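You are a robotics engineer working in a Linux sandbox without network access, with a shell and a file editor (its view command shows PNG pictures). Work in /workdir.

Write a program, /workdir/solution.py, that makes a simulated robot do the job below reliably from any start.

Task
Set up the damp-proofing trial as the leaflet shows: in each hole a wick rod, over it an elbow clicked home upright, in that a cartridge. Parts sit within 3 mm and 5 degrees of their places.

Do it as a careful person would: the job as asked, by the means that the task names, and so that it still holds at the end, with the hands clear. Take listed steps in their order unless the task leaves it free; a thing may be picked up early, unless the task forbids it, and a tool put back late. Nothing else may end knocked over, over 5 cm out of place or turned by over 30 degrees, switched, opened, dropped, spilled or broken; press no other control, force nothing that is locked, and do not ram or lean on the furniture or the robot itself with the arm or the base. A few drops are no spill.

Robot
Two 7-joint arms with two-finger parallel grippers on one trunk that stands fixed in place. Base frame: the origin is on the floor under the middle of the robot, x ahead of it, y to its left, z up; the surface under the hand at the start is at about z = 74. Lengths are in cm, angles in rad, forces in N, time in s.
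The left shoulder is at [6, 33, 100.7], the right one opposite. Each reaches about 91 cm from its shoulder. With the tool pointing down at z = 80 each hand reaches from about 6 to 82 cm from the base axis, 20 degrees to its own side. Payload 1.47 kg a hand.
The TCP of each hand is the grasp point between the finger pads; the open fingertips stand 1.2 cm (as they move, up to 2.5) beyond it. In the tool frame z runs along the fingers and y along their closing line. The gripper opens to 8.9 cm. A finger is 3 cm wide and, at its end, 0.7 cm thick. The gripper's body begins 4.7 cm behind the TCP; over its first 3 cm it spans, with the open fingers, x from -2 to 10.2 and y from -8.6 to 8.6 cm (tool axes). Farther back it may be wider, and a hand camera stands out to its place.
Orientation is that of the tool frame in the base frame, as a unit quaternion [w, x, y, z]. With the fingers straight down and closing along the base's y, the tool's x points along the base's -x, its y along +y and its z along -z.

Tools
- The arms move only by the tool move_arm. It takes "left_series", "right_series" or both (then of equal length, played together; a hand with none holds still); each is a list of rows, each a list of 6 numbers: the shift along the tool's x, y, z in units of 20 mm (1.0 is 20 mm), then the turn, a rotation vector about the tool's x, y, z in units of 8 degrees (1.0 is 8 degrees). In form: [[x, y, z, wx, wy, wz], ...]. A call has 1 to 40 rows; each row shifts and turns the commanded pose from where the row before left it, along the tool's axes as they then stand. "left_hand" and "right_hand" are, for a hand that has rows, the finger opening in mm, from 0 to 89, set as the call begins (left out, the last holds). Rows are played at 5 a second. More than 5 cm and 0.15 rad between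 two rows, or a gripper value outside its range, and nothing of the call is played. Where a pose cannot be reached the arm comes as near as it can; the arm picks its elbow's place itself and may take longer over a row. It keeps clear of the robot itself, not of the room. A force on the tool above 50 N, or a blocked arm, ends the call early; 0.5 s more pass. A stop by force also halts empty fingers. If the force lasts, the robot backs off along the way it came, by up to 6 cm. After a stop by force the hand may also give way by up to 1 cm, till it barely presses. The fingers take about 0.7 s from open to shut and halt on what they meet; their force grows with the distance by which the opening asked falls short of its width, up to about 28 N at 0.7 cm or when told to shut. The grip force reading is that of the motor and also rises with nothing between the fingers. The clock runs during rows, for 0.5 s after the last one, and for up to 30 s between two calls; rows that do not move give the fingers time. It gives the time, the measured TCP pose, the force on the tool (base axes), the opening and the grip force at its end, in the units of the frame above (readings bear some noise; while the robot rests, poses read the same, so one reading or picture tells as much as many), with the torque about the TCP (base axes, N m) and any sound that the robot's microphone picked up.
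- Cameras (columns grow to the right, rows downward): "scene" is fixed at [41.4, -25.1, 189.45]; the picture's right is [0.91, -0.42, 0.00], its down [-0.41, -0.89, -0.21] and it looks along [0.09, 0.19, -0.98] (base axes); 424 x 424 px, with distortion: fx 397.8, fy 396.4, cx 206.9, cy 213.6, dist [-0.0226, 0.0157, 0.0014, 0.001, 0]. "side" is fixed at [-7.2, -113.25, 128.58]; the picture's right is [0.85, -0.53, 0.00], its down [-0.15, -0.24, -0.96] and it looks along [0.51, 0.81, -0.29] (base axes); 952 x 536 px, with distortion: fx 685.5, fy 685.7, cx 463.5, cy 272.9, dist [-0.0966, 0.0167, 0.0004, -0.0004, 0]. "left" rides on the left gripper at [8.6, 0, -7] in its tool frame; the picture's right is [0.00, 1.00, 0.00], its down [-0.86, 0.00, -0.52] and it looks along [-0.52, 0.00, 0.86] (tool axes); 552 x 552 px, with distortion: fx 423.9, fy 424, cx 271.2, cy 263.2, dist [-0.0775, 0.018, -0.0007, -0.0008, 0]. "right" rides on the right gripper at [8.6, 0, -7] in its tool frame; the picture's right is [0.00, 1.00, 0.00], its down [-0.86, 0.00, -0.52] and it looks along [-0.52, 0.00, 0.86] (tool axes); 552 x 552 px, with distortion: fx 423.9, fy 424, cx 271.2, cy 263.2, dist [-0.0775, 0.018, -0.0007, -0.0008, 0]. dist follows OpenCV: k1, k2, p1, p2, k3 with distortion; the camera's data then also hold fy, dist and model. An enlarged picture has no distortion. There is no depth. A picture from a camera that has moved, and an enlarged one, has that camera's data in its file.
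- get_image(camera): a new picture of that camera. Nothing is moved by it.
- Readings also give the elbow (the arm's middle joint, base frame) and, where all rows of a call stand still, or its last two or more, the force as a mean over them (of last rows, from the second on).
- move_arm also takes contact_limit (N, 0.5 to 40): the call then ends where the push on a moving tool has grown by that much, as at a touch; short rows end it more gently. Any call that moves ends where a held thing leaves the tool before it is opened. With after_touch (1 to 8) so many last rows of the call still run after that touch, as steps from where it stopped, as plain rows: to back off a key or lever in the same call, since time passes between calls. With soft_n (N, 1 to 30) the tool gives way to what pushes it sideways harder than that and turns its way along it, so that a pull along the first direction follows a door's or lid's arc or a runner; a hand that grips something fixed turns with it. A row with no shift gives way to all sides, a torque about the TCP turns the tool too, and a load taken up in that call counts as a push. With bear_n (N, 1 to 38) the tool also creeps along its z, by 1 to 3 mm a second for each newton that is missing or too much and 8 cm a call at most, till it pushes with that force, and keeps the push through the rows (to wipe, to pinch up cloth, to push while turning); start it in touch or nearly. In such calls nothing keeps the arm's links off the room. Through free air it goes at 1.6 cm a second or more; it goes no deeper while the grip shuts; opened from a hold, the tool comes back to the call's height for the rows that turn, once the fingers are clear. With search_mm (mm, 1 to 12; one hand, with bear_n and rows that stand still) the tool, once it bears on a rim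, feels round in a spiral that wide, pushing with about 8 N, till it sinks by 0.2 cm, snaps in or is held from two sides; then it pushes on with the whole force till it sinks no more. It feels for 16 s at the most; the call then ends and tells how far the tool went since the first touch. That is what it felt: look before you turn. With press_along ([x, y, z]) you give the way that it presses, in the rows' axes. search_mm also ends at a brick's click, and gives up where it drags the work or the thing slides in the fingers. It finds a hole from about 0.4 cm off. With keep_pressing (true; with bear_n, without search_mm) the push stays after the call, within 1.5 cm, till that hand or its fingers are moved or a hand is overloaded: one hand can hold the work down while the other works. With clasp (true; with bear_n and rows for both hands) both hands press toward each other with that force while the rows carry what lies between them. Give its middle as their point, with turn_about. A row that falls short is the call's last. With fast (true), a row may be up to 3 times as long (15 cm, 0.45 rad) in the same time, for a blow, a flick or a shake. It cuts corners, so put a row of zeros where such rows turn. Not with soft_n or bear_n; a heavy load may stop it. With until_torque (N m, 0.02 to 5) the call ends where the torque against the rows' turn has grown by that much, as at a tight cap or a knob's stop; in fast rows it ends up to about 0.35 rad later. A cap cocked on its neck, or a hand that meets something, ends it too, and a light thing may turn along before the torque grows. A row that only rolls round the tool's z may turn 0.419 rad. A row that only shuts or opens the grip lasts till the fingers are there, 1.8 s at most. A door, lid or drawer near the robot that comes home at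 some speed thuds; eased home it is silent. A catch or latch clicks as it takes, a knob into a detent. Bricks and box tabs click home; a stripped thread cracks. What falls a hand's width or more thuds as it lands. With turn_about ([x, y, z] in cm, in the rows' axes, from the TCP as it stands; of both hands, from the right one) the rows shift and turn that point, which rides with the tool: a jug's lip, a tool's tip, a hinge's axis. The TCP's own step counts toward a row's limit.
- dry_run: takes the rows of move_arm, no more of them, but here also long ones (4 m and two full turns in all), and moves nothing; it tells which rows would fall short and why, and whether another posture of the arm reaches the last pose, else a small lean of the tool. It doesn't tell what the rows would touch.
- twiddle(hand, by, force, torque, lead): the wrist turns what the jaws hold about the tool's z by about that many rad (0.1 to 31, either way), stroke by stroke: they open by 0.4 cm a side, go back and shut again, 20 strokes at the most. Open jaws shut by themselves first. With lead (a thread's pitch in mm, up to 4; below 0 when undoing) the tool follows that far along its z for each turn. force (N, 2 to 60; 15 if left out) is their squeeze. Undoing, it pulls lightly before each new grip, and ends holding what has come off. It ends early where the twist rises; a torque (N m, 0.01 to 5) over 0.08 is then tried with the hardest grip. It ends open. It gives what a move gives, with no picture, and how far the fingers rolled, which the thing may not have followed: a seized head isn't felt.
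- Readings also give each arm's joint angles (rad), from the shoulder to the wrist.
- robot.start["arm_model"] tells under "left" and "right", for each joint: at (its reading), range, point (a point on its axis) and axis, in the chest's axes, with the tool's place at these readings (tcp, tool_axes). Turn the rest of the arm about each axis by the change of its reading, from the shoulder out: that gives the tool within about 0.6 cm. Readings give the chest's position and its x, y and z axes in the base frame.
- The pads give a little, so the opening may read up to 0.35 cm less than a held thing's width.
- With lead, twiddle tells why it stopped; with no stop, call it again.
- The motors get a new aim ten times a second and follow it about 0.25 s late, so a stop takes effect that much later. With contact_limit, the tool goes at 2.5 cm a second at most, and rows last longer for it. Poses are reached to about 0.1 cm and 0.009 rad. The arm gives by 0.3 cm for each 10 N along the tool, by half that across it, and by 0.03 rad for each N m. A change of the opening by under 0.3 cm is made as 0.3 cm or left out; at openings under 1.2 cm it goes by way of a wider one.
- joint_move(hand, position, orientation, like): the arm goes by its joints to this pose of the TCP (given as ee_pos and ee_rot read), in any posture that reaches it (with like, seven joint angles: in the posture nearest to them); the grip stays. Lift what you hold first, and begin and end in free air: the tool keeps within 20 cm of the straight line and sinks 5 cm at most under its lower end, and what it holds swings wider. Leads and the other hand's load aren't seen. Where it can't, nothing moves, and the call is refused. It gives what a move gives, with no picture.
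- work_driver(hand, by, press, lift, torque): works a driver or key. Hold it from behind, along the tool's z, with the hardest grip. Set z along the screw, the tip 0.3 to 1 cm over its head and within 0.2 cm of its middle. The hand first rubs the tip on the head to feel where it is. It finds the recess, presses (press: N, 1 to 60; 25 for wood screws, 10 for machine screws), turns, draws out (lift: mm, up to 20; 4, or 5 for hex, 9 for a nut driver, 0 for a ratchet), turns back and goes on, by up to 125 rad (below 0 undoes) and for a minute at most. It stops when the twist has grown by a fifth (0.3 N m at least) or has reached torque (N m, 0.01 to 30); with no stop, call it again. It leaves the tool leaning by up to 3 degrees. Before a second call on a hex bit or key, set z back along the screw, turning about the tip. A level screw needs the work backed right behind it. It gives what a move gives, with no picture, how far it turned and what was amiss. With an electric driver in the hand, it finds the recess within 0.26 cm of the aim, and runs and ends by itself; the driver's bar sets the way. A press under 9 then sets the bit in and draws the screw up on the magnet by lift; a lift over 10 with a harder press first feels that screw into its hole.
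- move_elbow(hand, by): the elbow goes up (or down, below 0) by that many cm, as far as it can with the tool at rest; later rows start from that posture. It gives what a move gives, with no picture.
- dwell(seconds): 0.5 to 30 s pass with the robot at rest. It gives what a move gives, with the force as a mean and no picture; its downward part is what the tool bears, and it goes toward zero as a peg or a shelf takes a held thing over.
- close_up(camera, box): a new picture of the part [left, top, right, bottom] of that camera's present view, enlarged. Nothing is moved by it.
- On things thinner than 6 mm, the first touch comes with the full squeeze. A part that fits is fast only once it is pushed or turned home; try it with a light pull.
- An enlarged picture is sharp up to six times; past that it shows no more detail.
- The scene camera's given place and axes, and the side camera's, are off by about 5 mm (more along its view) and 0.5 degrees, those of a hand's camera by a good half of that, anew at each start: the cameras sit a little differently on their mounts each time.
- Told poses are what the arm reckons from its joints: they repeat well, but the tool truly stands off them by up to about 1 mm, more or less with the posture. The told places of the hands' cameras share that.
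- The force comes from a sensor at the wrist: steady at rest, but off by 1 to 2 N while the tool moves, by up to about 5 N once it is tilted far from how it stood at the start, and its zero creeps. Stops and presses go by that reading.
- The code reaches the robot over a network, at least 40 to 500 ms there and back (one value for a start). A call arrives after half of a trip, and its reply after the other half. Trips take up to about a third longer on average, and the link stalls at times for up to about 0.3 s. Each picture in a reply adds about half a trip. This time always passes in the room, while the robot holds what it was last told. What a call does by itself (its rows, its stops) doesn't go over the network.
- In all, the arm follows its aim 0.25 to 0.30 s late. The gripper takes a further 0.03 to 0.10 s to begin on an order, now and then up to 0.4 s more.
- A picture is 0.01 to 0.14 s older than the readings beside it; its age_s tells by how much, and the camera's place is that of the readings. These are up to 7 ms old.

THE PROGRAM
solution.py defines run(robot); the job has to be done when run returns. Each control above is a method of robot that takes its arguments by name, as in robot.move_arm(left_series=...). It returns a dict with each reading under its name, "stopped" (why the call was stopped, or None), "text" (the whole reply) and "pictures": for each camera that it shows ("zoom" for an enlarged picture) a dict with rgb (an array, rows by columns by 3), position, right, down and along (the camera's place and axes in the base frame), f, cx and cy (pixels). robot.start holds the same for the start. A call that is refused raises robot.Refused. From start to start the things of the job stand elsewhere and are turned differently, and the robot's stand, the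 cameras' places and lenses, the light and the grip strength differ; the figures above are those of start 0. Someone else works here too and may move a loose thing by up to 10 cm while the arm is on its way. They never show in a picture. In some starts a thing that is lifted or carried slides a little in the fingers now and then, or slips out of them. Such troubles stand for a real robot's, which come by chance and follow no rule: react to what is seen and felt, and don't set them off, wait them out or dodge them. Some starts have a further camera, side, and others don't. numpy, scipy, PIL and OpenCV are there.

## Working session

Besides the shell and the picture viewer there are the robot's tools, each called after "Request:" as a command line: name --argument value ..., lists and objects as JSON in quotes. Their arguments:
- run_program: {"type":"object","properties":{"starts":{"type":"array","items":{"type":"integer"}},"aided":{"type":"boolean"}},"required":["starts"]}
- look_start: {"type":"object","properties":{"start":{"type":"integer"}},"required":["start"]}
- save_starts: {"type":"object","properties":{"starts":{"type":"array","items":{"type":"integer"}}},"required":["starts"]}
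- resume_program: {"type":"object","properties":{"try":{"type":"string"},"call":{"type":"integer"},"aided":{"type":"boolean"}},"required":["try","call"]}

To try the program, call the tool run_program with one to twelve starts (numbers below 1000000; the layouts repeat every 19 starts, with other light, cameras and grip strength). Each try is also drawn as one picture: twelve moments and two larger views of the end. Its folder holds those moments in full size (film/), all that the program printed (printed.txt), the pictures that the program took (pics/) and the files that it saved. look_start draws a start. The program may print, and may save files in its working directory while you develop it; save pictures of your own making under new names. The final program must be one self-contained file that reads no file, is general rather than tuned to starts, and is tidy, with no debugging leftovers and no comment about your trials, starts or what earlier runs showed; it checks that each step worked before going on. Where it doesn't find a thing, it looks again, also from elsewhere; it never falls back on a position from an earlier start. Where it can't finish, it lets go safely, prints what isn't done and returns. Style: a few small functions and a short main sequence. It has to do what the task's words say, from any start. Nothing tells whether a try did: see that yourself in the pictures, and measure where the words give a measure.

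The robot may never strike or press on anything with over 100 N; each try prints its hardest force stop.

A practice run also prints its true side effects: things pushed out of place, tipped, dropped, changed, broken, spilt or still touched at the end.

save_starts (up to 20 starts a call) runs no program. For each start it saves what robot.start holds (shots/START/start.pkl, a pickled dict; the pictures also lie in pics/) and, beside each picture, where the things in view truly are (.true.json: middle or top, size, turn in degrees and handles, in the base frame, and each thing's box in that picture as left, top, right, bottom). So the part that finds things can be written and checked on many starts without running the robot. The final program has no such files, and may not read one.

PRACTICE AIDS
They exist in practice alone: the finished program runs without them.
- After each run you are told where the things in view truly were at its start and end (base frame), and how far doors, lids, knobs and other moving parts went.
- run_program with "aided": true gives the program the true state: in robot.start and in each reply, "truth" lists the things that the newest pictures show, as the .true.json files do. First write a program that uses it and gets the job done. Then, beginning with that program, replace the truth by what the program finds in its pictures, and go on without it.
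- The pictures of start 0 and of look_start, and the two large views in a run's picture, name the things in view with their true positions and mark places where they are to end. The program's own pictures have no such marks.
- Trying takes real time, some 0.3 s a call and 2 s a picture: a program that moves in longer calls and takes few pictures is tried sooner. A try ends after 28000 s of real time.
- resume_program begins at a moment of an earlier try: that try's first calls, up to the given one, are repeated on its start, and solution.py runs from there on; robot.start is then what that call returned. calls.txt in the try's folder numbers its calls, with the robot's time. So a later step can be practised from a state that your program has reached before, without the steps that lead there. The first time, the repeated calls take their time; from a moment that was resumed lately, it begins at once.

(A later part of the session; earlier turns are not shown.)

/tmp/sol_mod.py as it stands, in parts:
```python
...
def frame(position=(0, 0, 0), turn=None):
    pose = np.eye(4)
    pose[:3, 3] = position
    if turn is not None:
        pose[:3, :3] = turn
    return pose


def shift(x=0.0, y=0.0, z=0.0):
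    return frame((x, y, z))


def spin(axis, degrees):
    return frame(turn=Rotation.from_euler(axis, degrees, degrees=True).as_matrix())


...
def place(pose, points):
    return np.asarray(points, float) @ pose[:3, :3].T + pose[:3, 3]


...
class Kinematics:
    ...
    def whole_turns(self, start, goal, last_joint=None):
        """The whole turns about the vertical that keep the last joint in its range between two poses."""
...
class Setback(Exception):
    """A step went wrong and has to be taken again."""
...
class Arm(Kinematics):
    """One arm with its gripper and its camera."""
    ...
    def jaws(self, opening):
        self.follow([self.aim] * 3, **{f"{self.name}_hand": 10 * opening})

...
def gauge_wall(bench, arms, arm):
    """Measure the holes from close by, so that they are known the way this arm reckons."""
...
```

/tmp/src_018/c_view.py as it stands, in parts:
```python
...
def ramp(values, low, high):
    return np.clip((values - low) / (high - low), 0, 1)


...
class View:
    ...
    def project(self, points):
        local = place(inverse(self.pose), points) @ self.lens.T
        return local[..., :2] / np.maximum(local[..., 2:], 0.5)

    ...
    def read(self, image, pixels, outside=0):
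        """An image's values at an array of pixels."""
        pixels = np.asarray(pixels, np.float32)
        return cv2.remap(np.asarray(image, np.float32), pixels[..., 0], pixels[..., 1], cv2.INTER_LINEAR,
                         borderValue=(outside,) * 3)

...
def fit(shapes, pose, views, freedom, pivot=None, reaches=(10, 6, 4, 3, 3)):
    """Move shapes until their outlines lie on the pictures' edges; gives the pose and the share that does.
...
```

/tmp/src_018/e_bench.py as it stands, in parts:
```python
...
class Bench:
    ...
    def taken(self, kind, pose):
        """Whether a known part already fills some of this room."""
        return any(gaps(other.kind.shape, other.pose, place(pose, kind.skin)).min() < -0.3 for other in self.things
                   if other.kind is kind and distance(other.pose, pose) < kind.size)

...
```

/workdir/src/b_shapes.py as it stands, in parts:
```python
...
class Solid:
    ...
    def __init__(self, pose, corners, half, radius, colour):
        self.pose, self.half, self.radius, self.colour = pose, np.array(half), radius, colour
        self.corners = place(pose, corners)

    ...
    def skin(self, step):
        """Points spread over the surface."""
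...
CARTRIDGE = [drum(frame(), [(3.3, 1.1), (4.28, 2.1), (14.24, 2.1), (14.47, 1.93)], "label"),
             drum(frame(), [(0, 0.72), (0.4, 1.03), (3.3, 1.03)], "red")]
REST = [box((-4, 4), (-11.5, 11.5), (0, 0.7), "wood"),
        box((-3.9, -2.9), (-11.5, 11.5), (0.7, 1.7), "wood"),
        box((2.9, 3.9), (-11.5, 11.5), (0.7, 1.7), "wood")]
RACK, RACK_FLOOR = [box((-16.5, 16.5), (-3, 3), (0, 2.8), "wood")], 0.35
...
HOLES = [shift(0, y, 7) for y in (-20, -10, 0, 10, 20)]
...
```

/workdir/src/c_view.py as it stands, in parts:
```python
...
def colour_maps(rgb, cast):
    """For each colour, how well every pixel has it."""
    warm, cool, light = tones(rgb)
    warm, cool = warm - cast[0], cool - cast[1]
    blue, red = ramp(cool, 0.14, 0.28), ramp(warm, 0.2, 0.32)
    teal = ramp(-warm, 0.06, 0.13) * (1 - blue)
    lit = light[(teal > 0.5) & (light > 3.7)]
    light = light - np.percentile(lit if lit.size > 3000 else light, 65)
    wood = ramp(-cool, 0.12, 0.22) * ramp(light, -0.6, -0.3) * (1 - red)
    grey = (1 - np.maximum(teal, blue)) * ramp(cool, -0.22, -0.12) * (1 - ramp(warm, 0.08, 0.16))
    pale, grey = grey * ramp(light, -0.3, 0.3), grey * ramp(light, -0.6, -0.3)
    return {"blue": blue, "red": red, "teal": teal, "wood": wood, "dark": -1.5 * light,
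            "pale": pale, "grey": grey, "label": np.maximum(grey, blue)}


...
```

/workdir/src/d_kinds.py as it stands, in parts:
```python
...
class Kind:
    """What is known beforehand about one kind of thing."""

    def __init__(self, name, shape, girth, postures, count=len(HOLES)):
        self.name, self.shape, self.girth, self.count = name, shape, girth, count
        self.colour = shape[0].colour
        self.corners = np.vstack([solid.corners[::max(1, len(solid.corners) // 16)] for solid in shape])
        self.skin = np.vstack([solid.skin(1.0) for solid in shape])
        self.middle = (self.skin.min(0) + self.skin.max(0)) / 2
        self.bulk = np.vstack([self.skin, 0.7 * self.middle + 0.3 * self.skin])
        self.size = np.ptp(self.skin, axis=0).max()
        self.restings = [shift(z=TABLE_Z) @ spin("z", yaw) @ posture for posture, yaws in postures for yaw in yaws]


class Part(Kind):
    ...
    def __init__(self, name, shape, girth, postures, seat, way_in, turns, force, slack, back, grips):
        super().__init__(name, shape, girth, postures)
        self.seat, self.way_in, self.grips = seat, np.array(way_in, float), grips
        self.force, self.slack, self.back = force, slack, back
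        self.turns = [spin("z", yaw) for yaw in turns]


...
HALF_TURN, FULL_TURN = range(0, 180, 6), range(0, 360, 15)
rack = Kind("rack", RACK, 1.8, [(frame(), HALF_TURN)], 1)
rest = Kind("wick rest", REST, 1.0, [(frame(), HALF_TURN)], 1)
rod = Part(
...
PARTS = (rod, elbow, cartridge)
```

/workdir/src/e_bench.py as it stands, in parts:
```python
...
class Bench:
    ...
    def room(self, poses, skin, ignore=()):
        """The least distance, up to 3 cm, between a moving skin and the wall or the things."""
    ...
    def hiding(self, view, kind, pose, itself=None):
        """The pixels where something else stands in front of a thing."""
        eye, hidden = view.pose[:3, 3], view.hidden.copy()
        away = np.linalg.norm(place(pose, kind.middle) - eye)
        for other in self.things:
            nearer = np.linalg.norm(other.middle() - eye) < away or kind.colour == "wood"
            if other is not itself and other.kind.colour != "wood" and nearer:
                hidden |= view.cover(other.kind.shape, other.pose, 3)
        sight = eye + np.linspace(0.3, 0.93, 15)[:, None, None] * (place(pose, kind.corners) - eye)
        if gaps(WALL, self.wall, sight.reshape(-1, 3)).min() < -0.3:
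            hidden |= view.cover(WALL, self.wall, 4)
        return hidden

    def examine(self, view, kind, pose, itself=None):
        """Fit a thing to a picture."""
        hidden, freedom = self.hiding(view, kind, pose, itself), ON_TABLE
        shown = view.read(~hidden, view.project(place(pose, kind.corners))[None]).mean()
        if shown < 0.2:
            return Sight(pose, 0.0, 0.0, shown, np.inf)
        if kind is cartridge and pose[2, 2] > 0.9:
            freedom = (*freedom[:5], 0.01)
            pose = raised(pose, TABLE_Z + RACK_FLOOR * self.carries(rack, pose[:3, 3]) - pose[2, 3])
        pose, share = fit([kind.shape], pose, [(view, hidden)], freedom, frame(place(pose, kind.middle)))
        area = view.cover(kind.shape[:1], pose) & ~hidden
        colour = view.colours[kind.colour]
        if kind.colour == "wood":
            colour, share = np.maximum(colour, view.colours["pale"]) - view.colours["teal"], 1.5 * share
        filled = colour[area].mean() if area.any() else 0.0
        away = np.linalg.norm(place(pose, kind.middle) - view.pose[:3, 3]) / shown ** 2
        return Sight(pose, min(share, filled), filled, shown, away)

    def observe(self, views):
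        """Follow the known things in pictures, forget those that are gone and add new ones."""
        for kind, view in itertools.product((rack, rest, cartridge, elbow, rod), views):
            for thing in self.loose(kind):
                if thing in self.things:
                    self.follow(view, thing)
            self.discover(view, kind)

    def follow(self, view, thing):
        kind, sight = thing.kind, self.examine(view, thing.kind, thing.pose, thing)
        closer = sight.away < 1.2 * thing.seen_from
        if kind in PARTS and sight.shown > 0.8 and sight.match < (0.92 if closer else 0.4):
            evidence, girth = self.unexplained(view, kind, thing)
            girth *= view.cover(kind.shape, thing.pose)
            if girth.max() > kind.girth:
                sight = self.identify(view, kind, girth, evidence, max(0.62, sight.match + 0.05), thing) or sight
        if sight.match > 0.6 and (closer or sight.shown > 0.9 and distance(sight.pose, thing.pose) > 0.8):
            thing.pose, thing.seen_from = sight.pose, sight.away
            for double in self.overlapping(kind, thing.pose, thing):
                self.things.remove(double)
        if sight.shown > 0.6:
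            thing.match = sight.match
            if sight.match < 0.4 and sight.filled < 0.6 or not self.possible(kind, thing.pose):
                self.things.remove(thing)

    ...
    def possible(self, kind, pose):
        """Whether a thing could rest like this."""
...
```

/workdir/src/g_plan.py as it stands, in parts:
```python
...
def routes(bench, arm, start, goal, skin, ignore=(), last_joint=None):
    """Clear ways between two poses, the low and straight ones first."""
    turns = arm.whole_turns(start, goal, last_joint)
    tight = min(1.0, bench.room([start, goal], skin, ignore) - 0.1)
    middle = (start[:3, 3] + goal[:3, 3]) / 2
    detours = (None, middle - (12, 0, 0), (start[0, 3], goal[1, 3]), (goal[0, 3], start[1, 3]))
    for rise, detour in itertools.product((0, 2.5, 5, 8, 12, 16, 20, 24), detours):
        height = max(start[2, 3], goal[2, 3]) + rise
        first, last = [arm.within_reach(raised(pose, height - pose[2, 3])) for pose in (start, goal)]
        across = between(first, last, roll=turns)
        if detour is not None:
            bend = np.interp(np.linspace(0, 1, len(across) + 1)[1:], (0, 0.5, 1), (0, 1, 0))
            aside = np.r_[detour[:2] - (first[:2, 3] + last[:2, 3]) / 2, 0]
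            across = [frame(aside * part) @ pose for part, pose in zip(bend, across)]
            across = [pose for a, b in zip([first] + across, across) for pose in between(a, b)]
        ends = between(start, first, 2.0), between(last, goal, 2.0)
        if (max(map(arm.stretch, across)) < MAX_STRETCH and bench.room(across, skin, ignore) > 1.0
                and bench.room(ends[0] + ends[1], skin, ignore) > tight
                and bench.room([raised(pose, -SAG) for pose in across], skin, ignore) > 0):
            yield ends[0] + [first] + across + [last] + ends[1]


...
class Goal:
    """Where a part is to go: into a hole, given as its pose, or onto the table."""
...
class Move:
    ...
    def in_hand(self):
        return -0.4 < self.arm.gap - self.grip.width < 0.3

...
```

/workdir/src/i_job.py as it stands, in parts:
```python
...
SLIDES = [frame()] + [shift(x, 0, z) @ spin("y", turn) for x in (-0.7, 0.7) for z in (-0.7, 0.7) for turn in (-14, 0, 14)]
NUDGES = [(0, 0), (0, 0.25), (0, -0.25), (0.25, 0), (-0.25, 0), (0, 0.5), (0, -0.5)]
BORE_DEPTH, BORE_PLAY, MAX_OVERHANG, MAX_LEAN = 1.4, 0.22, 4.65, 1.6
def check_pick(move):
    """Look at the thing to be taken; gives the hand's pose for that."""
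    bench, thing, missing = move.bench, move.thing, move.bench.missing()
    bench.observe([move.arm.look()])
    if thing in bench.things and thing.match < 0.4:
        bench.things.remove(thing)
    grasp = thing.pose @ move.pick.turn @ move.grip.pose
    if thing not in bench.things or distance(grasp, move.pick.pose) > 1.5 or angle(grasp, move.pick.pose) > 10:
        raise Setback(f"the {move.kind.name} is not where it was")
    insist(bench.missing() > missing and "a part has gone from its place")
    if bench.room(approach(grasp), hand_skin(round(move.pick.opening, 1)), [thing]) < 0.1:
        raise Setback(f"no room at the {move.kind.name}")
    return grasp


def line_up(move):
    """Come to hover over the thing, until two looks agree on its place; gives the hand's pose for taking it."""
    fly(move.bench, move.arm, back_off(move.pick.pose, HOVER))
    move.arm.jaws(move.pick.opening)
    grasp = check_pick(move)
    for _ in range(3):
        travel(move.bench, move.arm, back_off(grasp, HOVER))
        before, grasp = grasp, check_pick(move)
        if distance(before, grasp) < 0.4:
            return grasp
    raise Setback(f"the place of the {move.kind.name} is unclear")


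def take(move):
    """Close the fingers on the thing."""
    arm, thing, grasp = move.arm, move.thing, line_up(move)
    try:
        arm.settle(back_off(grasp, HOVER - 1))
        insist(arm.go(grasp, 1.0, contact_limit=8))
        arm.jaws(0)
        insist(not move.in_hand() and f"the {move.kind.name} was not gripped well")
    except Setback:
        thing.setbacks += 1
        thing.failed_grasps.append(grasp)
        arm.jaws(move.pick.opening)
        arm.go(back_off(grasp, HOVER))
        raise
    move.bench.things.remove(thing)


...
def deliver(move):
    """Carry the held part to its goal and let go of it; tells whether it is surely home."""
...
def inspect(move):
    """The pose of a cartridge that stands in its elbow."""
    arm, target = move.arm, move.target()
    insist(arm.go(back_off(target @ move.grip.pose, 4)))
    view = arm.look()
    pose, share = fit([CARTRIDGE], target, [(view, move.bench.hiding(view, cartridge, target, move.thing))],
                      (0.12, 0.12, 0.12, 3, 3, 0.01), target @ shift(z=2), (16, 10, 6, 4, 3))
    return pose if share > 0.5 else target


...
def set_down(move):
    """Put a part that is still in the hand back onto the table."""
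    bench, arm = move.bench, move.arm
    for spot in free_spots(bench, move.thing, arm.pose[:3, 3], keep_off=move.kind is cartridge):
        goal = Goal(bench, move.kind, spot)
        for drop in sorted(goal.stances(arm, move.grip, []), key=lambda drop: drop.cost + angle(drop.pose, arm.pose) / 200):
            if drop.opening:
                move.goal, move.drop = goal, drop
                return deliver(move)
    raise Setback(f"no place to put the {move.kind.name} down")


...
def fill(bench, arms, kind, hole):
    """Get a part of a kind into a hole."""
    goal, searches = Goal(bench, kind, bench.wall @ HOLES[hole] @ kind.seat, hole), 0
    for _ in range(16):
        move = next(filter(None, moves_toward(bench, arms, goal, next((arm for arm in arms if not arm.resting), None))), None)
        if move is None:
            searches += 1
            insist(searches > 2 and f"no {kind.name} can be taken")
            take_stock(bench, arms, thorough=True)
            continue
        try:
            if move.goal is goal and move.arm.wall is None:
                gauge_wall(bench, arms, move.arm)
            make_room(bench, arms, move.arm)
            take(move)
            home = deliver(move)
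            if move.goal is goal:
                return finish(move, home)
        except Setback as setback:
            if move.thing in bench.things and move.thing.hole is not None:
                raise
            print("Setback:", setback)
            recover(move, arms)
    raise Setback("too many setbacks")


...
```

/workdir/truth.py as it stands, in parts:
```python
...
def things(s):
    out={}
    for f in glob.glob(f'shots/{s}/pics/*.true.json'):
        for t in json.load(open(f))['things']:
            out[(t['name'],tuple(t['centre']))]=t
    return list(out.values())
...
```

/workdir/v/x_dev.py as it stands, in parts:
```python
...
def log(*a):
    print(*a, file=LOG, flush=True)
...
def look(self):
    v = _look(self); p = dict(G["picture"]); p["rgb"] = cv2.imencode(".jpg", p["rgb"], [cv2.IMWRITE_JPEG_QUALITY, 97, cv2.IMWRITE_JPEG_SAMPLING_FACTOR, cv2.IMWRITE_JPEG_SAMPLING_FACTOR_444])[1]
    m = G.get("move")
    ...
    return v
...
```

```bash
cd /workdir && python3 - <<'E'
def sub(f,a,b,n=1):
    s=open(f).read(); assert s.count(a)>=1,(f,a); open(f,'w').write(s.replace(a,b) if n==0 else s.replace(a,b,n))
sub('src/b_shapes.py','"wood"','"tan"',0)
sub('src/c_view.py','''"wood": wood, "dark": -1.5 * light,
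            "pale": pale, "grey": grey, "label": np.maximum(grey, blue)}''','''"wood": wood, "tan": ramp(-cool, 0.08, 0.18),
            "dark": -1.5 * light, "pale": pale, "grey": grey, "label": np.maximum(grey, blue)}''')
sub('src/d_kinds.py','''    def __init__(self, name, shape, girth, postures, count=len(HOLES)):
        self.name, self.shape, self.girth, self.count = name, shape, girth, count
        self.colour = shape[0].colour
''','''    def __init__(self, name, shape, colour, girth, postures):
        self.name, self.shape, self.colour, self.girth, self.count = name, shape, colour, girth, 1
''')
sub('src/d_kinds.py','''        super().__init__(name, shape, girth, postures)
        self.seat, self.way_in, self.grips = seat, np.array(way_in, float), grips
''','''        super().__init__(name, shape, shape[0].colour, girth, postures)
        self.count, self.seat, self.way_in, self.grips = len(HOLES), seat, np.array(way_in, float), grips
''')
sub('src/d_kinds.py','''rack = Kind("rack", RACK, 1.8, [(frame(), HALF_TURN)], 1)
rest = Kind("wick rest", REST, 1.0, [(frame(), HALF_TURN)], 1)''','''rack = Kind("rack", RACK, "wood", 1.8, [(frame(), HALF_TURN)])
rest = Kind("wick rest", REST, "wood", 1.0, [(frame(), HALF_TURN)])''')
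sub('src/d_kinds.py','''        self.corners = np.vstack([solid.corners[::max(1, len(solid.corners) // 16)] for solid in shape])
''','')
sub('src/e_bench.py','''(place(pose, kind.corners) - eye)''','''(place(pose, kind.skin[::3]) - eye)''')
sub('src/e_bench.py','view.project(place(pose, kind.corners))[None]','view.project(place(pose, kind.skin))[None]')
sub('src/e_bench.py','''            if sight.match < 0.4 and sight.filled < 0.6 or not self.possible(kind, thing.pose):''',
 '''            gone = sight.match < 0.4 and sight.filled < (0.6 if sight.shown > 0.85 else 0.3)
            if gone or not self.possible(kind, thing.pose):''')
sub('src/g_plan.py','''    turns = arm.whole_turns(start, goal, last_joint)
''','''    if bench.room([goal], skin, ignore) < 0.1:
        return
    turns = arm.whole_turns(start, goal, last_joint)
''')
f='src/i_job.py'
sub(f,'''    """Look at the thing to be taken; gives the hand's pose for that."""
    bench, thing, missing = move.bench, move.thing, move.bench.missing()
    bench.observe([move.arm.look()])
    if thing in bench.things and thing.match < 0.4:
        bench.things.remove(thing)
''','''    """Look at the thing to be taken; gives the hand's pose for that."""
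    bench, thing, missing = move.bench, move.thing, move.bench.missing()
    bench.observe([move.arm.look()])
    if thing in bench.things and thing.match < 0.4:
        bench.things.remove(thing)
''')
sub(f,'''    arm, thing, grasp = move.arm, move.thing, line_up(move)
    try:''','''    arm, thing = move.arm, move.thing
    grasp = move.pick.pose = line_up(move)
    try:''')
sub(f,'''        thing.setbacks += 1
        thing.failed_grasps''','''        thing.failed_grasps''')
sub(f,'''    for _ in range(3):
        if thing not in bench.things and move.in_hand():
            thing.setbacks += 1
''','''    thing.setbacks += 1
    for _ in range(3):
        if thing not in bench.things and move.in_hand():
''')
sub(f,'''    """Put a part that is still in the hand back onto the table."""''','''    """Put a part that is still in the hand onto a free spot, or else back where it was taken."""''')
sub(f,'''    raise Setback(f"no place to put the {move.kind.name} down")
''','''    move.goal, move.drop = Goal(bench, move.kind, move.thing.pose), move.pick
    return deliver(move)
''')
sub(f,'''    view = arm.look()
    pose, share = fit([CARTRIDGE], target, [(view, move.bench.hiding(view, cartridge, target, move.thing))],
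                      (0.12, 0.12, 0.12, 3, 3, 0.01), target @ shift(z=2), (16, 10, 6, 4, 3))
    return pose if share > 0.5 else target''','''    view, nozzle = arm.look(), target @ shift(z=2)
    views = [(view, move.bench.hiding(view, cartridge, target, move.thing))]
    guesses = [fit([CARTRIDGE], nozzle @ lean @ shift(z=-2), views, (0.12, 0.12, 0.12, 3, 3, 0.01), nozzle, (7, 5, 3, 3))
               for lean in LEANS]
    pose, share = max(guesses, key=lambda guess: guess[1])
    return pose if share > 0.5 else target''')
sub(f,'''NUDGES =''','''LEANS = [frame()] + [spin(axis, turn) for axis in "xy" for turn in (-2, 2)]
NUDGES =''')
sub(f,'''            if move.goal is goal and move.arm.wall is None:
                gauge_wall(bench, arms, move.arm)
''','''            for arm in sorted(arms, key=lambda arm: arm is move.arm):
                if move.goal is goal and arm.wall is None:
                    gauge_wall(bench, arms, arm)
''')
E
grep -n "corners" src/[d-i]_*.py; cat >> v/x_dev.py <<'E'
E
cat > v/x_drop.py <<'E'


# ======== drop test
RNG = np.random.default_rng(int(abs(time.time() * 1000)) % 100000)
DROP_AT = {k.name: {int(RNG.integers(0, 4))} for k in PARTS}; CARRIES = {k.name: 0 for k in PARTS}
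_carry = carry
def carry(move):
    n = CARRIES[move.kind.name]; CARRIES[move.kind.name] += 1
    G["drop"] = move.arm.pose if n in DROP_AT[move.kind.name] else None
    try:
        return _carry(move)
    finally:
        G["drop"] = None
_follow = Arm.follow
def follow(self, way, **o):
    P = G.get("drop")
    if P is not None and len(way) > 6:
        G["drop"] = None
        k = int(RNG.integers(2, len(way) - 1))
        _follow(self, way[:k]); self.jaws(min(8.9, self.gap + 1.2)); self.jaws(0)
        log("> DROP at", self.pose[:3, 3])
        return "dropped for the test"
    return _follow(self, way, **o)
Arm.follow = follow
E
cat build.py; python3 build.py v/x_dev.py v/x_drop.py && python3 -c "import solution"; rm -f log.txt; (timeout 500 python3 t11.py 19 20 21 22 25 26 > v/p1.txt & timeout 500 python3 t11.py 27 29 30 31 33 36 37 > v/p2.txt; wait); cat v/p1.txt v/p2.txt | cut -c1-200
```

```text
src/e_bench.py:34:        footprint = place(spin("z", yaw), WALL[0].corners - (5, 0, 0))[:, 1::-1]
src/e_bench.py:76:            corners = place(pose, np.vstack([solid.corners for solid in shape]))
src/e_bench.py:77:            near = points[np.all((points > corners.min(0) - least) & (points < corners.max(0) + least), 1)]
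src/e_bench.py:215:                corners = 8 * (scale * (view.project(place(pose, solid.corners)) - pixel) + 32)
src/e_bench.py:216:                cv2.fillConvexPoly(stamp, cv2.convexHull(corners.astype(np.int32)), 1, shift=3)
import sys,glob
def text(extra=()):
    return ''.join(open(f).read() for f in sorted(glob.glob('/workdir/src/[a-z]_*.py'))+list(extra))
def module(extra=()):
    import types
    t=text(extra); open('/tmp/sol_mod.py','w').write(t)
    m=types.ModuleType('sol'); exec(compile(t,'/tmp/sol_mod.py','exec'),m.__dict__); return m
if __name__=='__main__':
    open('/workdir/solution.py','w').write(text(sys.argv[1:]))
19 [60.78  3.14] -0.13 [-28. -65.] [47. 65.] {'wick rod': [0.23, 0.8], 'cartridge': [0.32, 0], 'elbow': [0.33, 1.2], 'wick rest': [0.33, 0], 'rack': [0.21, 0]} 17.4
20 [50.84 12.98] 0.39 [-27. -65.] [48. 64.] {'wick rod': [0.24, 0.4], 'cartridge': [0.11, 0], 'elbow': [0.25, 0.6], 'wick rest': [0.2, 0], 'rack': [0.19, 0]} 18.9
21 [55.86  2.99] -0.03 [-27. -65.] [48. 64.] {'wick rod': [0.2, 0.6], 'cartridge': [0.21, 0], 'elbow': [0.12, 1.0], 'wick rest': [0.06, 0], 'rack': [0.13, 0]} 15.3
     MISS fluid cartridge [68.4, -9.2, 81.2]
22 [60.83 12.93] 0.1 [-27. -65.] [48. 64.] {'wick rod': [0.21, 0.3], 'cartridge': [0.19, 0], 'elbow': [0.15, 0.4], 'wick rest': [0.12, 0], 'rack': [0.15, 0]} 16.2
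25 [50.89  3.15] -0.33 [-27. -64.] [48. 65.] {'wick rod': [0.31, 0.2], 'cartridge': [0.17, 0], 'elbow': [0.2, 0.9], 'wick rest': [0.19, 0], 'rack': [0.21, 0]} 20.0
26 [50.94  2.9 ] 0.42 [-27. -65.] [48. 64.] {'wick rod': [0.27, 0.1], 'cartridge': [0.26, 0], 'elbow': [0.15, 0.8], 'wick rest': [0.09, 0], 'rack': [0.11, 0]} 14.1
27 [55.73 -2.08] 0.65 [-27. -64.] [48. 64.] {'wick rod': [0.12, 0.4], 'cartridge': [0.09, 0], 'elbow': [0.39, 0.9], 'wick rest': [0.13, 0], 'rack': [0.36, 0]} 17.4
29 [60.87 17.94] -0.07 [-27. -65.] [48. 60.] {'wick rod': [0.06, 0.1], 'cartridge': [0.31, 0], 'elbow': [0.1, 1.7], 'wick rest': [0.13, 0], 'rack': [0.12, 0]} 15.7
     MISS fluid cartridge [76.1, 3.1, 81.2]
30 [45.85 -2.06] 0.06 [-27. -65.] [48. 64.] {'wick rod': [0.13, 0.1], 'cartridge': [0.13, 0], 'elbow': [0.09, 0.8], 'rack': [0.07, 0], 'wick rest': [0.07, 0]} 18.3
     MISS leaflet [80.7, -2.5, 99.3]
31 [50.86 12.93] 0.29 [-27. -65.] [48. 64.] {'wick rod': [0.17, 0.4], 'cartridge': [0.15, 0], 'elbow': [0.14, 0.4], 'wick rest': [0.17, 0], 'rack': [0.18, 0]} 13.2
33 [55.77 -1.71] -0.03 [-27. -65.] [47. 65.] {'wick rod': [0.35, 0.6], 'cartridge': [0.36, 0], 'elbow': [0.26, 1.0], 'wick rest': [0.32, 0], 'rack': [0.26, 0]} 13.4
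36 [61.02  8.03] -0.35 [-28. -64.] [48. 64.] {'wick rod': [0.17, 0.5], 'cartridge': [0.11, 0], 'elbow': [0.26, 0.8], 'wick rest': [0.15, 0], 'rack': [0.17, 0]} 16.1
37 [55.83 -2.  ] 0.2 [-27. -64.] [48. 64.] {'wick rod': [0.12, 0.6], 'cartridge': [0.18, 0], 'elbow': [0.12, 0.7], 'wick rest': [0.15, 0], 'rack': [0.19, 0]} 16.1
```

Request:
run_program --starts '[3,8,17,9,0,1,6,11]' --aided true

```text
start 3: the program ran to its end; ended at 891 s after 498 calls; force stops 0; side effects: none; picture: runs/020_start3/film.png
truly, at the start (base frame, cm): wick rod middle [45.6, 12.4, 76.0], turned -92.0 degrees; fluid cartridge middle [55.8, 6.8, 81.2], turned 33.0 degrees; wick rod middle [45.4, 7.9, 76.0], turned -92.0 degrees; fluid cartridge middle [46.2, -14.4, 81.2], turned 8.0 degrees; wick rod middle [45.2, 3.5, 76.0], turned -92.0 degrees; fluid cartridge middle [53.5, -11.4, 81.2], turned -6.0 degrees; wick rod middle [45.1, -1.0, 76.0], turned -92.0 degrees; fluid cartridge middle [44.6, -31.9, 81.2], turned 90.0 degrees; wick rod middle [44.9, -5.5, 76.0], turned -92.0 degrees; fluid cartridge middle [65.7, -17.4, 81.2], turned 33.0 degrees; feed elbow middle [50.8, 58.6, 76.5], turned -60.0 degrees; feed elbow middle [40.5, 49.4, 76.5], turned -116.0 degrees; feed elbow middle [40.8, 36.3, 76.5], turned -103.0 degrees; feed elbow middle [64.6, 54.5, 76.5], turned -77.0 degrees; feed elbow middle [60.1, 44.4, 76.5], turned -76.0 degrees; cartridge block middle [54.0, -23.0, 75.4], turned -90.0 degrees
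truly, at the end (base frame, cm): wick rod middle [63.8, 3.0, 80.9], turned -90.0 degrees; fluid cartridge middle [79.1, -20.9, 81.2], turned 2.0 degrees; wick rod middle [63.7, -7.0, 80.9], turned 91.0 degrees; fluid cartridge middle [55.1, -34.9, 81.2], turned -22.0 degrees; wick rod middle [63.8, 23.0, 80.9], turned -90.0 degrees; fluid cartridge middle [67.3, -34.9, 81.2], turned -36.0 degrees; wick rod middle [63.8, 33.0, 80.9], turned -90.0 degrees; fluid cartridge middle [44.6, -31.9, 81.2], turned 90.0 degrees; wick rod middle [63.8, 13.0, 80.9], turned -90.0 degrees; fluid cartridge middle [65.7, -17.4, 81.2], turned 33.0 degrees; feed elbow middle [58.5, 33.0, 82.3], turned -90.0 degrees; feed elbow middle [58.5, 23.0, 82.3], turned -90.0 degrees; feed elbow middle [45.2, 18.0, 75.4], turned 88.0 degrees; feed elbow middle [58.5, 13.0, 82.3], turned -90.0 degrees; feed elbow middle [58.5, 3.0, 82.3], turned -90.0 degrees
Setback: dropped for the test
Setback: dropped for the test
Setback: dropped for the test
Stopped (no elbow can be taken). Not done: elbow 1, cartridge 5, cartr

start 8: the program ran to its end; ended at 694 s after 386 calls; force stops 0; side effects: none; picture: runs/020_start8/film.png
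truly, at the start (base frame, cm): wick rod middle [35.9, 6.6, 76.0], turned -82.0 degrees; fluid cartridge middle [65.8, -49.3, 81.2], turned -50.0 degrees; wick rod middle [36.5, 2.2, 76.0], turned -82.0 degrees; fluid cartridge middle [72.6, -30.4, 81.2], turned 55.0 degrees; wick rod middle [37.1, -2.2, 76.0], turned -82.0 degrees; fluid cartridge middle [48.7, -7.2, 81.2], turned -47.0 degrees; wick rod middle [37.8, -6.6, 76.0], turned -82.0 degrees; fluid cartridge middle [46.8, -50.3, 81.2], turned -140.0 degrees; wick rod middle [38.5, -11.1, 76.0], turned -82.0 degrees; fluid cartridge middle [35.3, -47.7, 81.2], turned -11.0 degrees; feed elbow middle [46.1, 40.0, 76.5], turned -63.0 degrees; feed elbow middle [35.6, 30.4, 76.5], turned -104.0 degrees; feed elbow middle [39.9, 17.4, 76.5], turned -114.0 degrees; feed elbow middle [50.0, 33.0, 76.5], turned -89.0 degrees; feed elbow middle [49.2, 19.1, 76.5], turned -79.0 degrees; wick rest middle [37.2, -2.2, 74.9], turned -82.0 degrees
truly, at the end (base frame, cm): wick rod middle [58.7, 18.0, 80.9], turned -90.0 degrees; fluid cartridge middle [65.8, -49.3, 81.2], turned -50.0 degrees; wick rod middle [58.8, 8.0, 80.9], turned -90.0 degrees; fluid cartridge middle [72.6, -30.4, 81.2], turned 55.0 degrees; wick rod middle [45.4, -2.1, 75.4], turned -80.0 degrees; fluid cartridge middle [55.2, 29.2, 76.1], turned -40.0 degrees; wick rod middle [58.8, -2.0, 80.9], turned -90.0 degrees; fluid cartridge middle [46.8, -50.3, 81.2], turned -140.0 degrees; wick rod middle [58.8, -12.0, 80.9], turned -90.0 degrees; fluid cartridge middle [35.3, -47.7, 81.2], turned -11.0 degrees; feed elbow middle [46.1, 40.0, 76.5], turned -63.0 degrees; feed elbow middle [35.6, 30.4, 76.5], turned -104.0 degrees; feed elbow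 middle [38.6, 16.9, 76.5], turned -137.0 degrees; feed elbow middle [50.0, 33.0, 76.5], turned -89.0 degrees; feed elbow middle [71.7, 32.0, 76.5], turned -90.0 degrees
Setback: dropped for the test
Setback: dropped for the test
Setback: the wick rod has slid too far in the fingers
Setback: the wick rod has slid too far in the fingers
Setback: the wick rod has slid too far in the fingers
Stopped (no wick rod can be taken). Not done: wick rod 1, elbow 5, elb

start 17: the program ran to its end; ended at 1111 s after 623 calls; force stops 0; side effects: none; picture: runs/020_start17/film.png
truly, at the start (base frame, cm): wick rod middle [46.7, 21.5, 76.0], turned -109.0 degrees; fluid cartridge middle [58.2, -37.0, 81.2], turned 31.0 degrees; wick rod middle [45.2, 17.2, 76.0], turned -109.0 degrees; fluid cartridge middle [45.9, -40.4, 81.2], turned -29.0 degrees; wick rod middle [43.8, 13.1, 76.0], turned -109.0 degrees; fluid cartridge middle [55.6, -4.8, 81.2], turned 103.0 degrees; wick rod middle [42.4, 8.8, 76.0], turned -109.0 degrees; fluid cartridge middle [51.8, -15.9, 81.2], turned -48.0 degrees; wick rod middle [40.9, 4.5, 76.0], turned -109.0 degrees; fluid cartridge middle [74.4, -31.7, 81.2], turned -13.0 degrees; feed elbow middle [53.9, 56.6, 76.5], turned -84.0 degrees; feed elbow middle [41.8, 46.1, 76.5], turned -103.0 degrees; feed elbow middle [41.2, 34.4, 76.5], turned -78.0 degrees; feed elbow middle [57.8, 46.9, 76.5], turned -60.0 degrees; feed elbow middle [54.2, 38.6, 76.5], turned -110.0 degrees; wick rest middle [43.8, 13.0, 74.9], turned -109.0 degrees
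truly, at the end (base frame, cm): wick rod middle [63.8, -2.0, 80.9], turned -92.0 degrees; fluid cartridge middle [58.2, -37.0, 81.2], turned 31.0 degrees; wick rod middle [63.8, -12.0, 80.9], turned -90.0 degrees; fluid cartridge middle [45.9, -40.4, 81.2], turned -29.0 degrees; wick rod middle [63.8, 18.0, 80.9], turned -90.0 degrees; fluid cartridge middle [78.9, -26.3, 81.2], turned 74.0 degrees; wick rod middle [63.8, 28.0, 80.9], turned -90.0 degrees; fluid cartridge middle [69.0, -42.2, 81.2], turned -78.0 degrees; wick rod middle [63.8, 8.0, 80.9], turned -90.0 degrees; fluid cartridge middle [74.4, -31.7, 81.2], turned -13.0 degrees; feed elbow middle [48.4, 11.8, 76.7], turned -28.0 degrees; feed elbow middle [58.5, 8.0, 82.3], turned -90.0 degrees; feed elbow middle [58.5, -2.0, 82.3], turned -90.0 degrees; feed elbow middle [58.5, 28.0, 82.3], turned -90.0 degrees; feed elbow middle [58.5, 18.0, 82.3], turned -90.0 degrees
Setback: the wick rod has slid too far in the fingers
Setback: the wick rod has slid too far in the fingers
Setback: the wick rod has slid too far in the fingers
Setback: the wick rod has slid too far in the fingers
Setback: the wick rod has slid too far in the fingers
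Setback: the wick rod has slid too far in the fingers
Setback: the elbow is not where it was
Setback: the elbow is not where it was
Setback: dropped for the test
Stopped (no elbow can be taken). Not done: elbow 1, cartridge 5, cartr

start 9: the program ran to its end; ended at 1276 s after 644 calls; force stops 0; side effects: none; picture: runs/020_start9/film.png
truly, at the start (base frame, cm): wick rod middle [43.5, 33.3, 76.0], turned -101.0 degrees; fluid cartridge middle [59.5, -36.1, 81.2], turned 6.0 degrees; wick rod middle [42.7, 28.9, 76.0], turned -101.0 degrees; fluid cartridge middle [52.5, -5.1, 81.2], turned 9.0 degrees; wick rod middle [41.8, 24.6, 76.0], turned -101.0 degrees; fluid cartridge middle [46.5, -34.6, 81.2], turned 1.0 degrees; wick rod middle [41.0, 20.2, 76.0], turned -101.0 degrees; fluid cartridge middle [61.6, -17.5, 81.2], turned 31.0 degrees; wick rod middle [40.1, 15.8, 76.0], turned -101.0 degrees; fluid cartridge middle [41.5, -13.9, 81.2], turned 171.0 degrees; feed elbow middle [54.6, 54.3, 76.5], turned -98.0 degrees; feed elbow middle [43.5, 48.0, 76.5], turned -120.0 degrees; feed elbow middle [41.5, 40.7, 76.5], turned -72.0 degrees; feed elbow middle [63.0, 45.4, 76.5], turned -60.0 degrees; feed elbow middle [54.9, 37.8, 76.5], turned -100.0 degrees; wick rest middle [41.8, 24.6, 74.9], turned -101.0 degrees
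truly, at the end (base frame, cm): wick rod middle [63.8, 33.0, 80.9], turned -90.0 degrees; fluid cartridge middle [56.2, 12.9, 89.5], turned 51.0 degrees; wick rod middle [63.8, 23.0, 80.9], turned 90.0 degrees; fluid cartridge middle [56.2, 23.0, 89.5], turned 39.0 degrees; wick rod middle [63.8, 13.0, 80.9], turned 90.0 degrees; fluid cartridge middle [56.3, -7.0, 89.4], turned 59.0 degrees; wick rod middle [63.8, -7.0, 80.9], turned -90.0 degrees; fluid cartridge middle [56.3, 33.0, 89.5], turned 46.0 degrees; wick rod middle [63.8, 3.0, 80.9], turned -90.0 degrees; fluid cartridge middle [56.4, 3.0, 89.5], turned -173.0 degrees; feed elbow middle [58.5, 13.0, 82.3], turned -90.0 degrees; feed elbow middle [58.5, 3.0, 82.3], turned -90.0 degrees; feed elbow middle [58.5, 23.0, 82.3], turned -90.0 degrees; feed elbow middle [58.5, -7.0, 82.3], turned -90.0 degrees; feed elbow middle [58.5, 33.0, 82.3], turned -90.0 degrees
Setback: dropped for the test
Setback: dropped for the test
Setback: the elbow is not where it was
Setback: the elbow is not where it was
Setback: dropped for the test

start 0: the program ran to its end; ended at 625 s after 311 calls; force stops 0; side effects: none; picture: runs/020_start0/film.png
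truly, at the start (base frame, cm): wick rod middle [41.5, 13.2, 76.0], turned -88.0 degrees; fluid cartridge middle [70.7, -39.0, 81.2], turned 169.0 degrees; wick rod middle [41.7, 8.7, 76.0], turned -88.0 degrees; fluid cartridge middle [54.7, -19.8, 81.2], turned -169.0 degrees; wick rod middle [41.8, 4.4, 76.0], turned -88.0 degrees; fluid cartridge middle [53.9, -1.0, 81.2], turned 83.0 degrees; wick rod middle [41.9, -0.1, 76.0], turned -88.0 degrees; fluid cartridge middle [48.8, -45.1, 81.2], turned 31.0 degrees; wick rod middle [42.0, -4.6, 76.0], turned -88.0 degrees; fluid cartridge middle [71.8, -30.5, 81.2], turned 113.0 degrees; feed elbow middle [49.7, 45.7, 76.5], turned -114.0 degrees; feed elbow middle [41.3, 24.6, 76.5], turned -83.0 degrees; feed elbow middle [41.2, 33.1, 76.5], turned -67.0 degrees; feed elbow middle [58.9, 40.8, 76.5], turned -81.0 degrees; feed elbow middle [55.1, 22.8, 76.5], turned -72.0 degrees; wick rest middle [41.8, 4.3, 74.9], turned -88.0 degrees
truly, at the end (base frame, cm): wick rod middle [63.8, -7.0, 80.9], turned -90.0 degrees; fluid cartridge middle [70.7, -39.0, 81.2], turned 169.0 degrees; wick rod middle [63.8, 13.0, 80.9], turned -90.0 degrees; fluid cartridge middle [52.6, -29.0, 81.2], turned 176.0 degrees; wick rod middle [63.7, 23.0, 80.9], turned -90.0 degrees; fluid cartridge middle [75.2, 37.2, 81.2], turned 128.0 degrees; wick rod middle [63.8, 3.0, 80.9], turned -90.0 degrees; fluid cartridge middle [48.8, -45.1, 81.2], turned 31.0 degrees; wick rod middle [53.1, -6.9, 74.6], turned -90.0 degrees; fluid cartridge middle [71.8, -30.5, 81.2], turned 113.0 degrees; feed elbow middle [49.7, 45.7, 76.5], turned -114.0 degrees; feed elbow middle [41.3, 24.6, 76.5], turned -83.0 degrees; feed elbow middle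 [41.2, 33.1, 76.5], turned -67.0 degrees; feed elbow middle [58.9, 40.8, 76.5], turned -81.0 degrees; feed elbow middle [55.0, 22.7, 76.5], turned -72.0 degrees
Setback: dropped for the test
Stopped (no wick rod can be taken). Not done: wick rod 1, elbow 5, elb

start 1: the program ran to its end; ended at 706 s after 338 calls; force stops 0; side effects: none; picture: runs/020_start1/film.png
truly, at the start (base frame, cm): wick rod middle [30.8, 29.1, 76.0], turned -74.0 degrees; fluid cartridge middle [27.3, -25.9, 81.2], turned 77.0 degrees; wick rod middle [32.1, 24.7, 76.0], turned -74.0 degrees; fluid cartridge middle [44.6, 1.1, 81.2], turned -161.0 degrees; wick rod middle [33.3, 20.5, 76.0], turned -74.0 degrees; fluid cartridge middle [44.8, -22.1, 81.6], turned -89.0 degrees; wick rod middle [34.5, 16.2, 76.0], turned -74.0 degrees; fluid cartridge middle [41.4, -30.4, 81.2], turned 124.0 degrees; wick rod middle [35.7, 11.9, 76.0], turned -74.0 degrees; fluid cartridge middle [44.8, -11.1, 81.2], turned -66.0 degrees; feed elbow middle [34.4, 58.0, 76.5], turned -63.0 degrees; feed elbow middle [30.9, 46.2, 76.5], turned -95.0 degrees; feed elbow middle [38.8, 36.8, 76.5], turned -105.0 degrees; feed elbow middle [44.8, 51.2, 76.5], turned -86.0 degrees; feed elbow middle [40.4, 45.6, 76.5], turned -97.0 degrees; wick rest middle [33.3, 20.5, 74.9], turned -74.0 degrees
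truly, at the end (base frame, cm): wick rod middle [53.8, 3.0, 80.9], turned -90.0 degrees; fluid cartridge middle [27.3, -25.9, 81.2], turned 77.0 degrees; wick rod middle [53.8, 13.0, 80.9], turned -90.0 degrees; fluid cartridge middle [69.1, -21.1, 81.2], turned 169.0 degrees; wick rod middle [53.8, 33.0, 80.9], turned -90.0 degrees; fluid cartridge middle [44.8, -22.1, 81.6], turned -89.0 degrees; wick rod middle [38.9, 19.8, 75.7], turned -84.0 degrees; fluid cartridge middle [41.4, -30.4, 81.2], turned 124.0 degrees; wick rod middle [53.8, 23.0, 80.9], turned -90.0 degrees; fluid cartridge middle [53.9, -42.1, 76.1], turned -170.0 degrees; feed elbow middle [34.4, 58.0, 76.5], turned -63.0 degrees; feed elbow middle [30.9, 46.2, 76.5], turned -95.0 degrees; feed elbow middle [38.8, 36.8, 76.5], turned -105.0 degrees; feed elbow middle [44.8, 51.2, 76.5], turned -86.0 degrees; feed elbow middle [40.4, 45.6, 76.5], turned -97.0 degrees
Setback: dropped for the test
Setback: stopped in row 20 (right hand): the held thing left the tool;
Setback: dropped for the test
Stopped (no wick rod can be taken). Not done: wick rod 1, elbow 5, elb

start 6: the program ran to its end; ended at 565 s after 295 calls; force stops 0; side effects: none; picture: runs/020_start6/film.png
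truly, at the start (base frame, cm): wick rod middle [39.9, 21.8, 76.0], turned -122.0 degrees; fluid cartridge middle [26.2, -35.0, 81.2], turned -172.0 degrees; wick rod middle [37.6, 18.0, 76.0], turned -122.0 degrees; fluid cartridge middle [66.9, -20.2, 81.2], turned 36.0 degrees; wick rod middle [35.3, 14.3, 76.0], turned -122.0 degrees; fluid cartridge middle [68.5, -34.8, 81.2], turned 27.0 degrees; wick rod middle [32.9, 10.5, 76.0], turned -122.0 degrees; fluid cartridge middle [55.2, -26.9, 81.2], turned 23.0 degrees; wick rod middle [30.5, 6.7, 76.0], turned -122.0 degrees; fluid cartridge middle [42.3, -18.1, 81.2], turned 153.0 degrees; feed elbow middle [43.9, 45.8, 76.5], turned -82.0 degrees; feed elbow middle [30.0, 36.4, 76.5], turned -93.0 degrees; feed elbow middle [29.8, 30.2, 76.5], turned -80.0 degrees; feed elbow middle [51.5, 40.3, 76.5], turned -96.0 degrees; feed elbow middle [40.7, 35.0, 76.5], turned -102.0 degrees; wick rest middle [35.2, 14.2, 74.9], turned -122.0 degrees
truly, at the end (base frame, cm): wick rod middle [53.8, -7.0, 80.9], turned -90.0 degrees; fluid cartridge middle [26.2, -35.0, 81.2], turned -172.0 degrees; wick rod middle [53.8, 23.0, 80.9], turned 90.0 degrees; fluid cartridge middle [66.9, -20.2, 81.2], turned 36.0 degrees; wick rod middle [43.1, 12.2, 75.5], turned -115.0 degrees; fluid cartridge middle [68.5, -34.8, 81.2], turned 27.0 degrees; wick rod middle [53.7, 13.0, 80.9], turned -90.0 degrees; fluid cartridge middle [55.2, -26.9, 81.2], turned 23.0 degrees; wick rod middle [53.8, 3.0, 80.9], turned -90.0 degrees; fluid cartridge middle [42.7, -47.1, 81.2], turned 108.0 degrees; feed elbow middle [43.9, 45.8, 76.5], turned -82.0 degrees; feed elbow middle [30.0, 36.4, 76.5], turned -93.0 degrees; feed elbow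 middle [29.8, 30.2, 76.5], turned -80.0 degrees; feed elbow middle [51.5, 40.3, 76.5], turned -96.0 degrees; feed elbow middle [40.7, 35.0, 76.5], turned -102.0 degrees; cartridge block middle [44.3, -33.8, 75.4], turned -90.0 degrees
Setback: dropped for the test
Stopped (no wick rod can be taken). Not done: wick rod 1, elbow 5, elb

start 11: the program ran to its end; ended at 1151 s after 571 calls; force stops 0; side effects: none; picture: runs/020_start11/film.png
truly, at the start (base frame, cm): wick rod middle [24.7, 14.0, 76.0], turned -82.0 degrees; fluid cartridge middle [38.6, -9.3, 81.2], turned -104.0 degrees; wick rod middle [25.3, 9.6, 76.0], turned -82.0 degrees; fluid cartridge middle [46.8, -45.9, 81.2], turned -175.0 degrees; wick rod middle [25.9, 5.3, 76.0], turned -82.0 degrees; fluid cartridge middle [32.1, -46.3, 81.2], turned -40.0 degrees; wick rod middle [26.5, 0.8, 76.0], turned -82.0 degrees; fluid cartridge middle [63.8, -29.9, 81.2], turned 46.0 degrees; wick rod middle [27.2, -3.6, 76.0], turned -82.0 degrees; fluid cartridge middle [37.1, -23.0, 81.2], turned 143.0 degrees; feed elbow middle [37.0, 45.5, 76.5], turned -112.0 degrees; feed elbow middle [34.2, 39.2, 76.5], turned -78.0 degrees; feed elbow middle [27.1, 27.8, 76.5], turned -70.0 degrees; feed elbow middle [49.7, 36.2, 76.5], turned -73.0 degrees; feed elbow middle [40.1, 33.4, 76.5], turned -93.0 degrees; cartridge block middle [39.0, -38.0, 75.4], turned -90.0 degrees
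truly, at the end (base frame, cm): wick rod middle [48.8, -22.0, 80.9], turned -90.0 degrees; fluid cartridge middle [41.3, -11.9, 89.5], turned -104.0 degrees; wick rod middle [48.8, 18.0, 80.9], turned -90.0 degrees; fluid cartridge middle [41.3, -1.9, 89.5], turned -116.0 degrees; wick rod middle [48.8, -12.0, 80.9], turned -90.0 degrees; fluid cartridge middle [41.3, 8.0, 89.5], turned 35.0 degrees; wick rod middle [48.8, 8.0, 80.9], turned -90.0 degrees; fluid cartridge middle [41.3, 18.0, 89.5], turned 95.0 degrees; wick rod middle [48.8, -2.0, 80.9], turned -90.0 degrees; fluid cartridge middle [41.3, -21.9, 89.5], turned 143.0 degrees; feed elbow middle [43.5, -2.0, 82.3], turned -90.0 degrees; feed elbow middle [43.5, -22.0, 82.3], turned -90.0 degrees; feed elbow middle [43.5, 18.0, 82.3], turned -90.0 degrees; feed elbow middle [43.5, 8.0, 82.3], turned -90.0 degrees; feed elbow middle [43.5, -12.0, 82.3], turned -90.0 degrees; cartridge block middle [39.0, -38.0, 75.4], turned -90.0 degrees
Setback: dropped for the test
Setback: dropped for the test
Setback: dropped for the test
```

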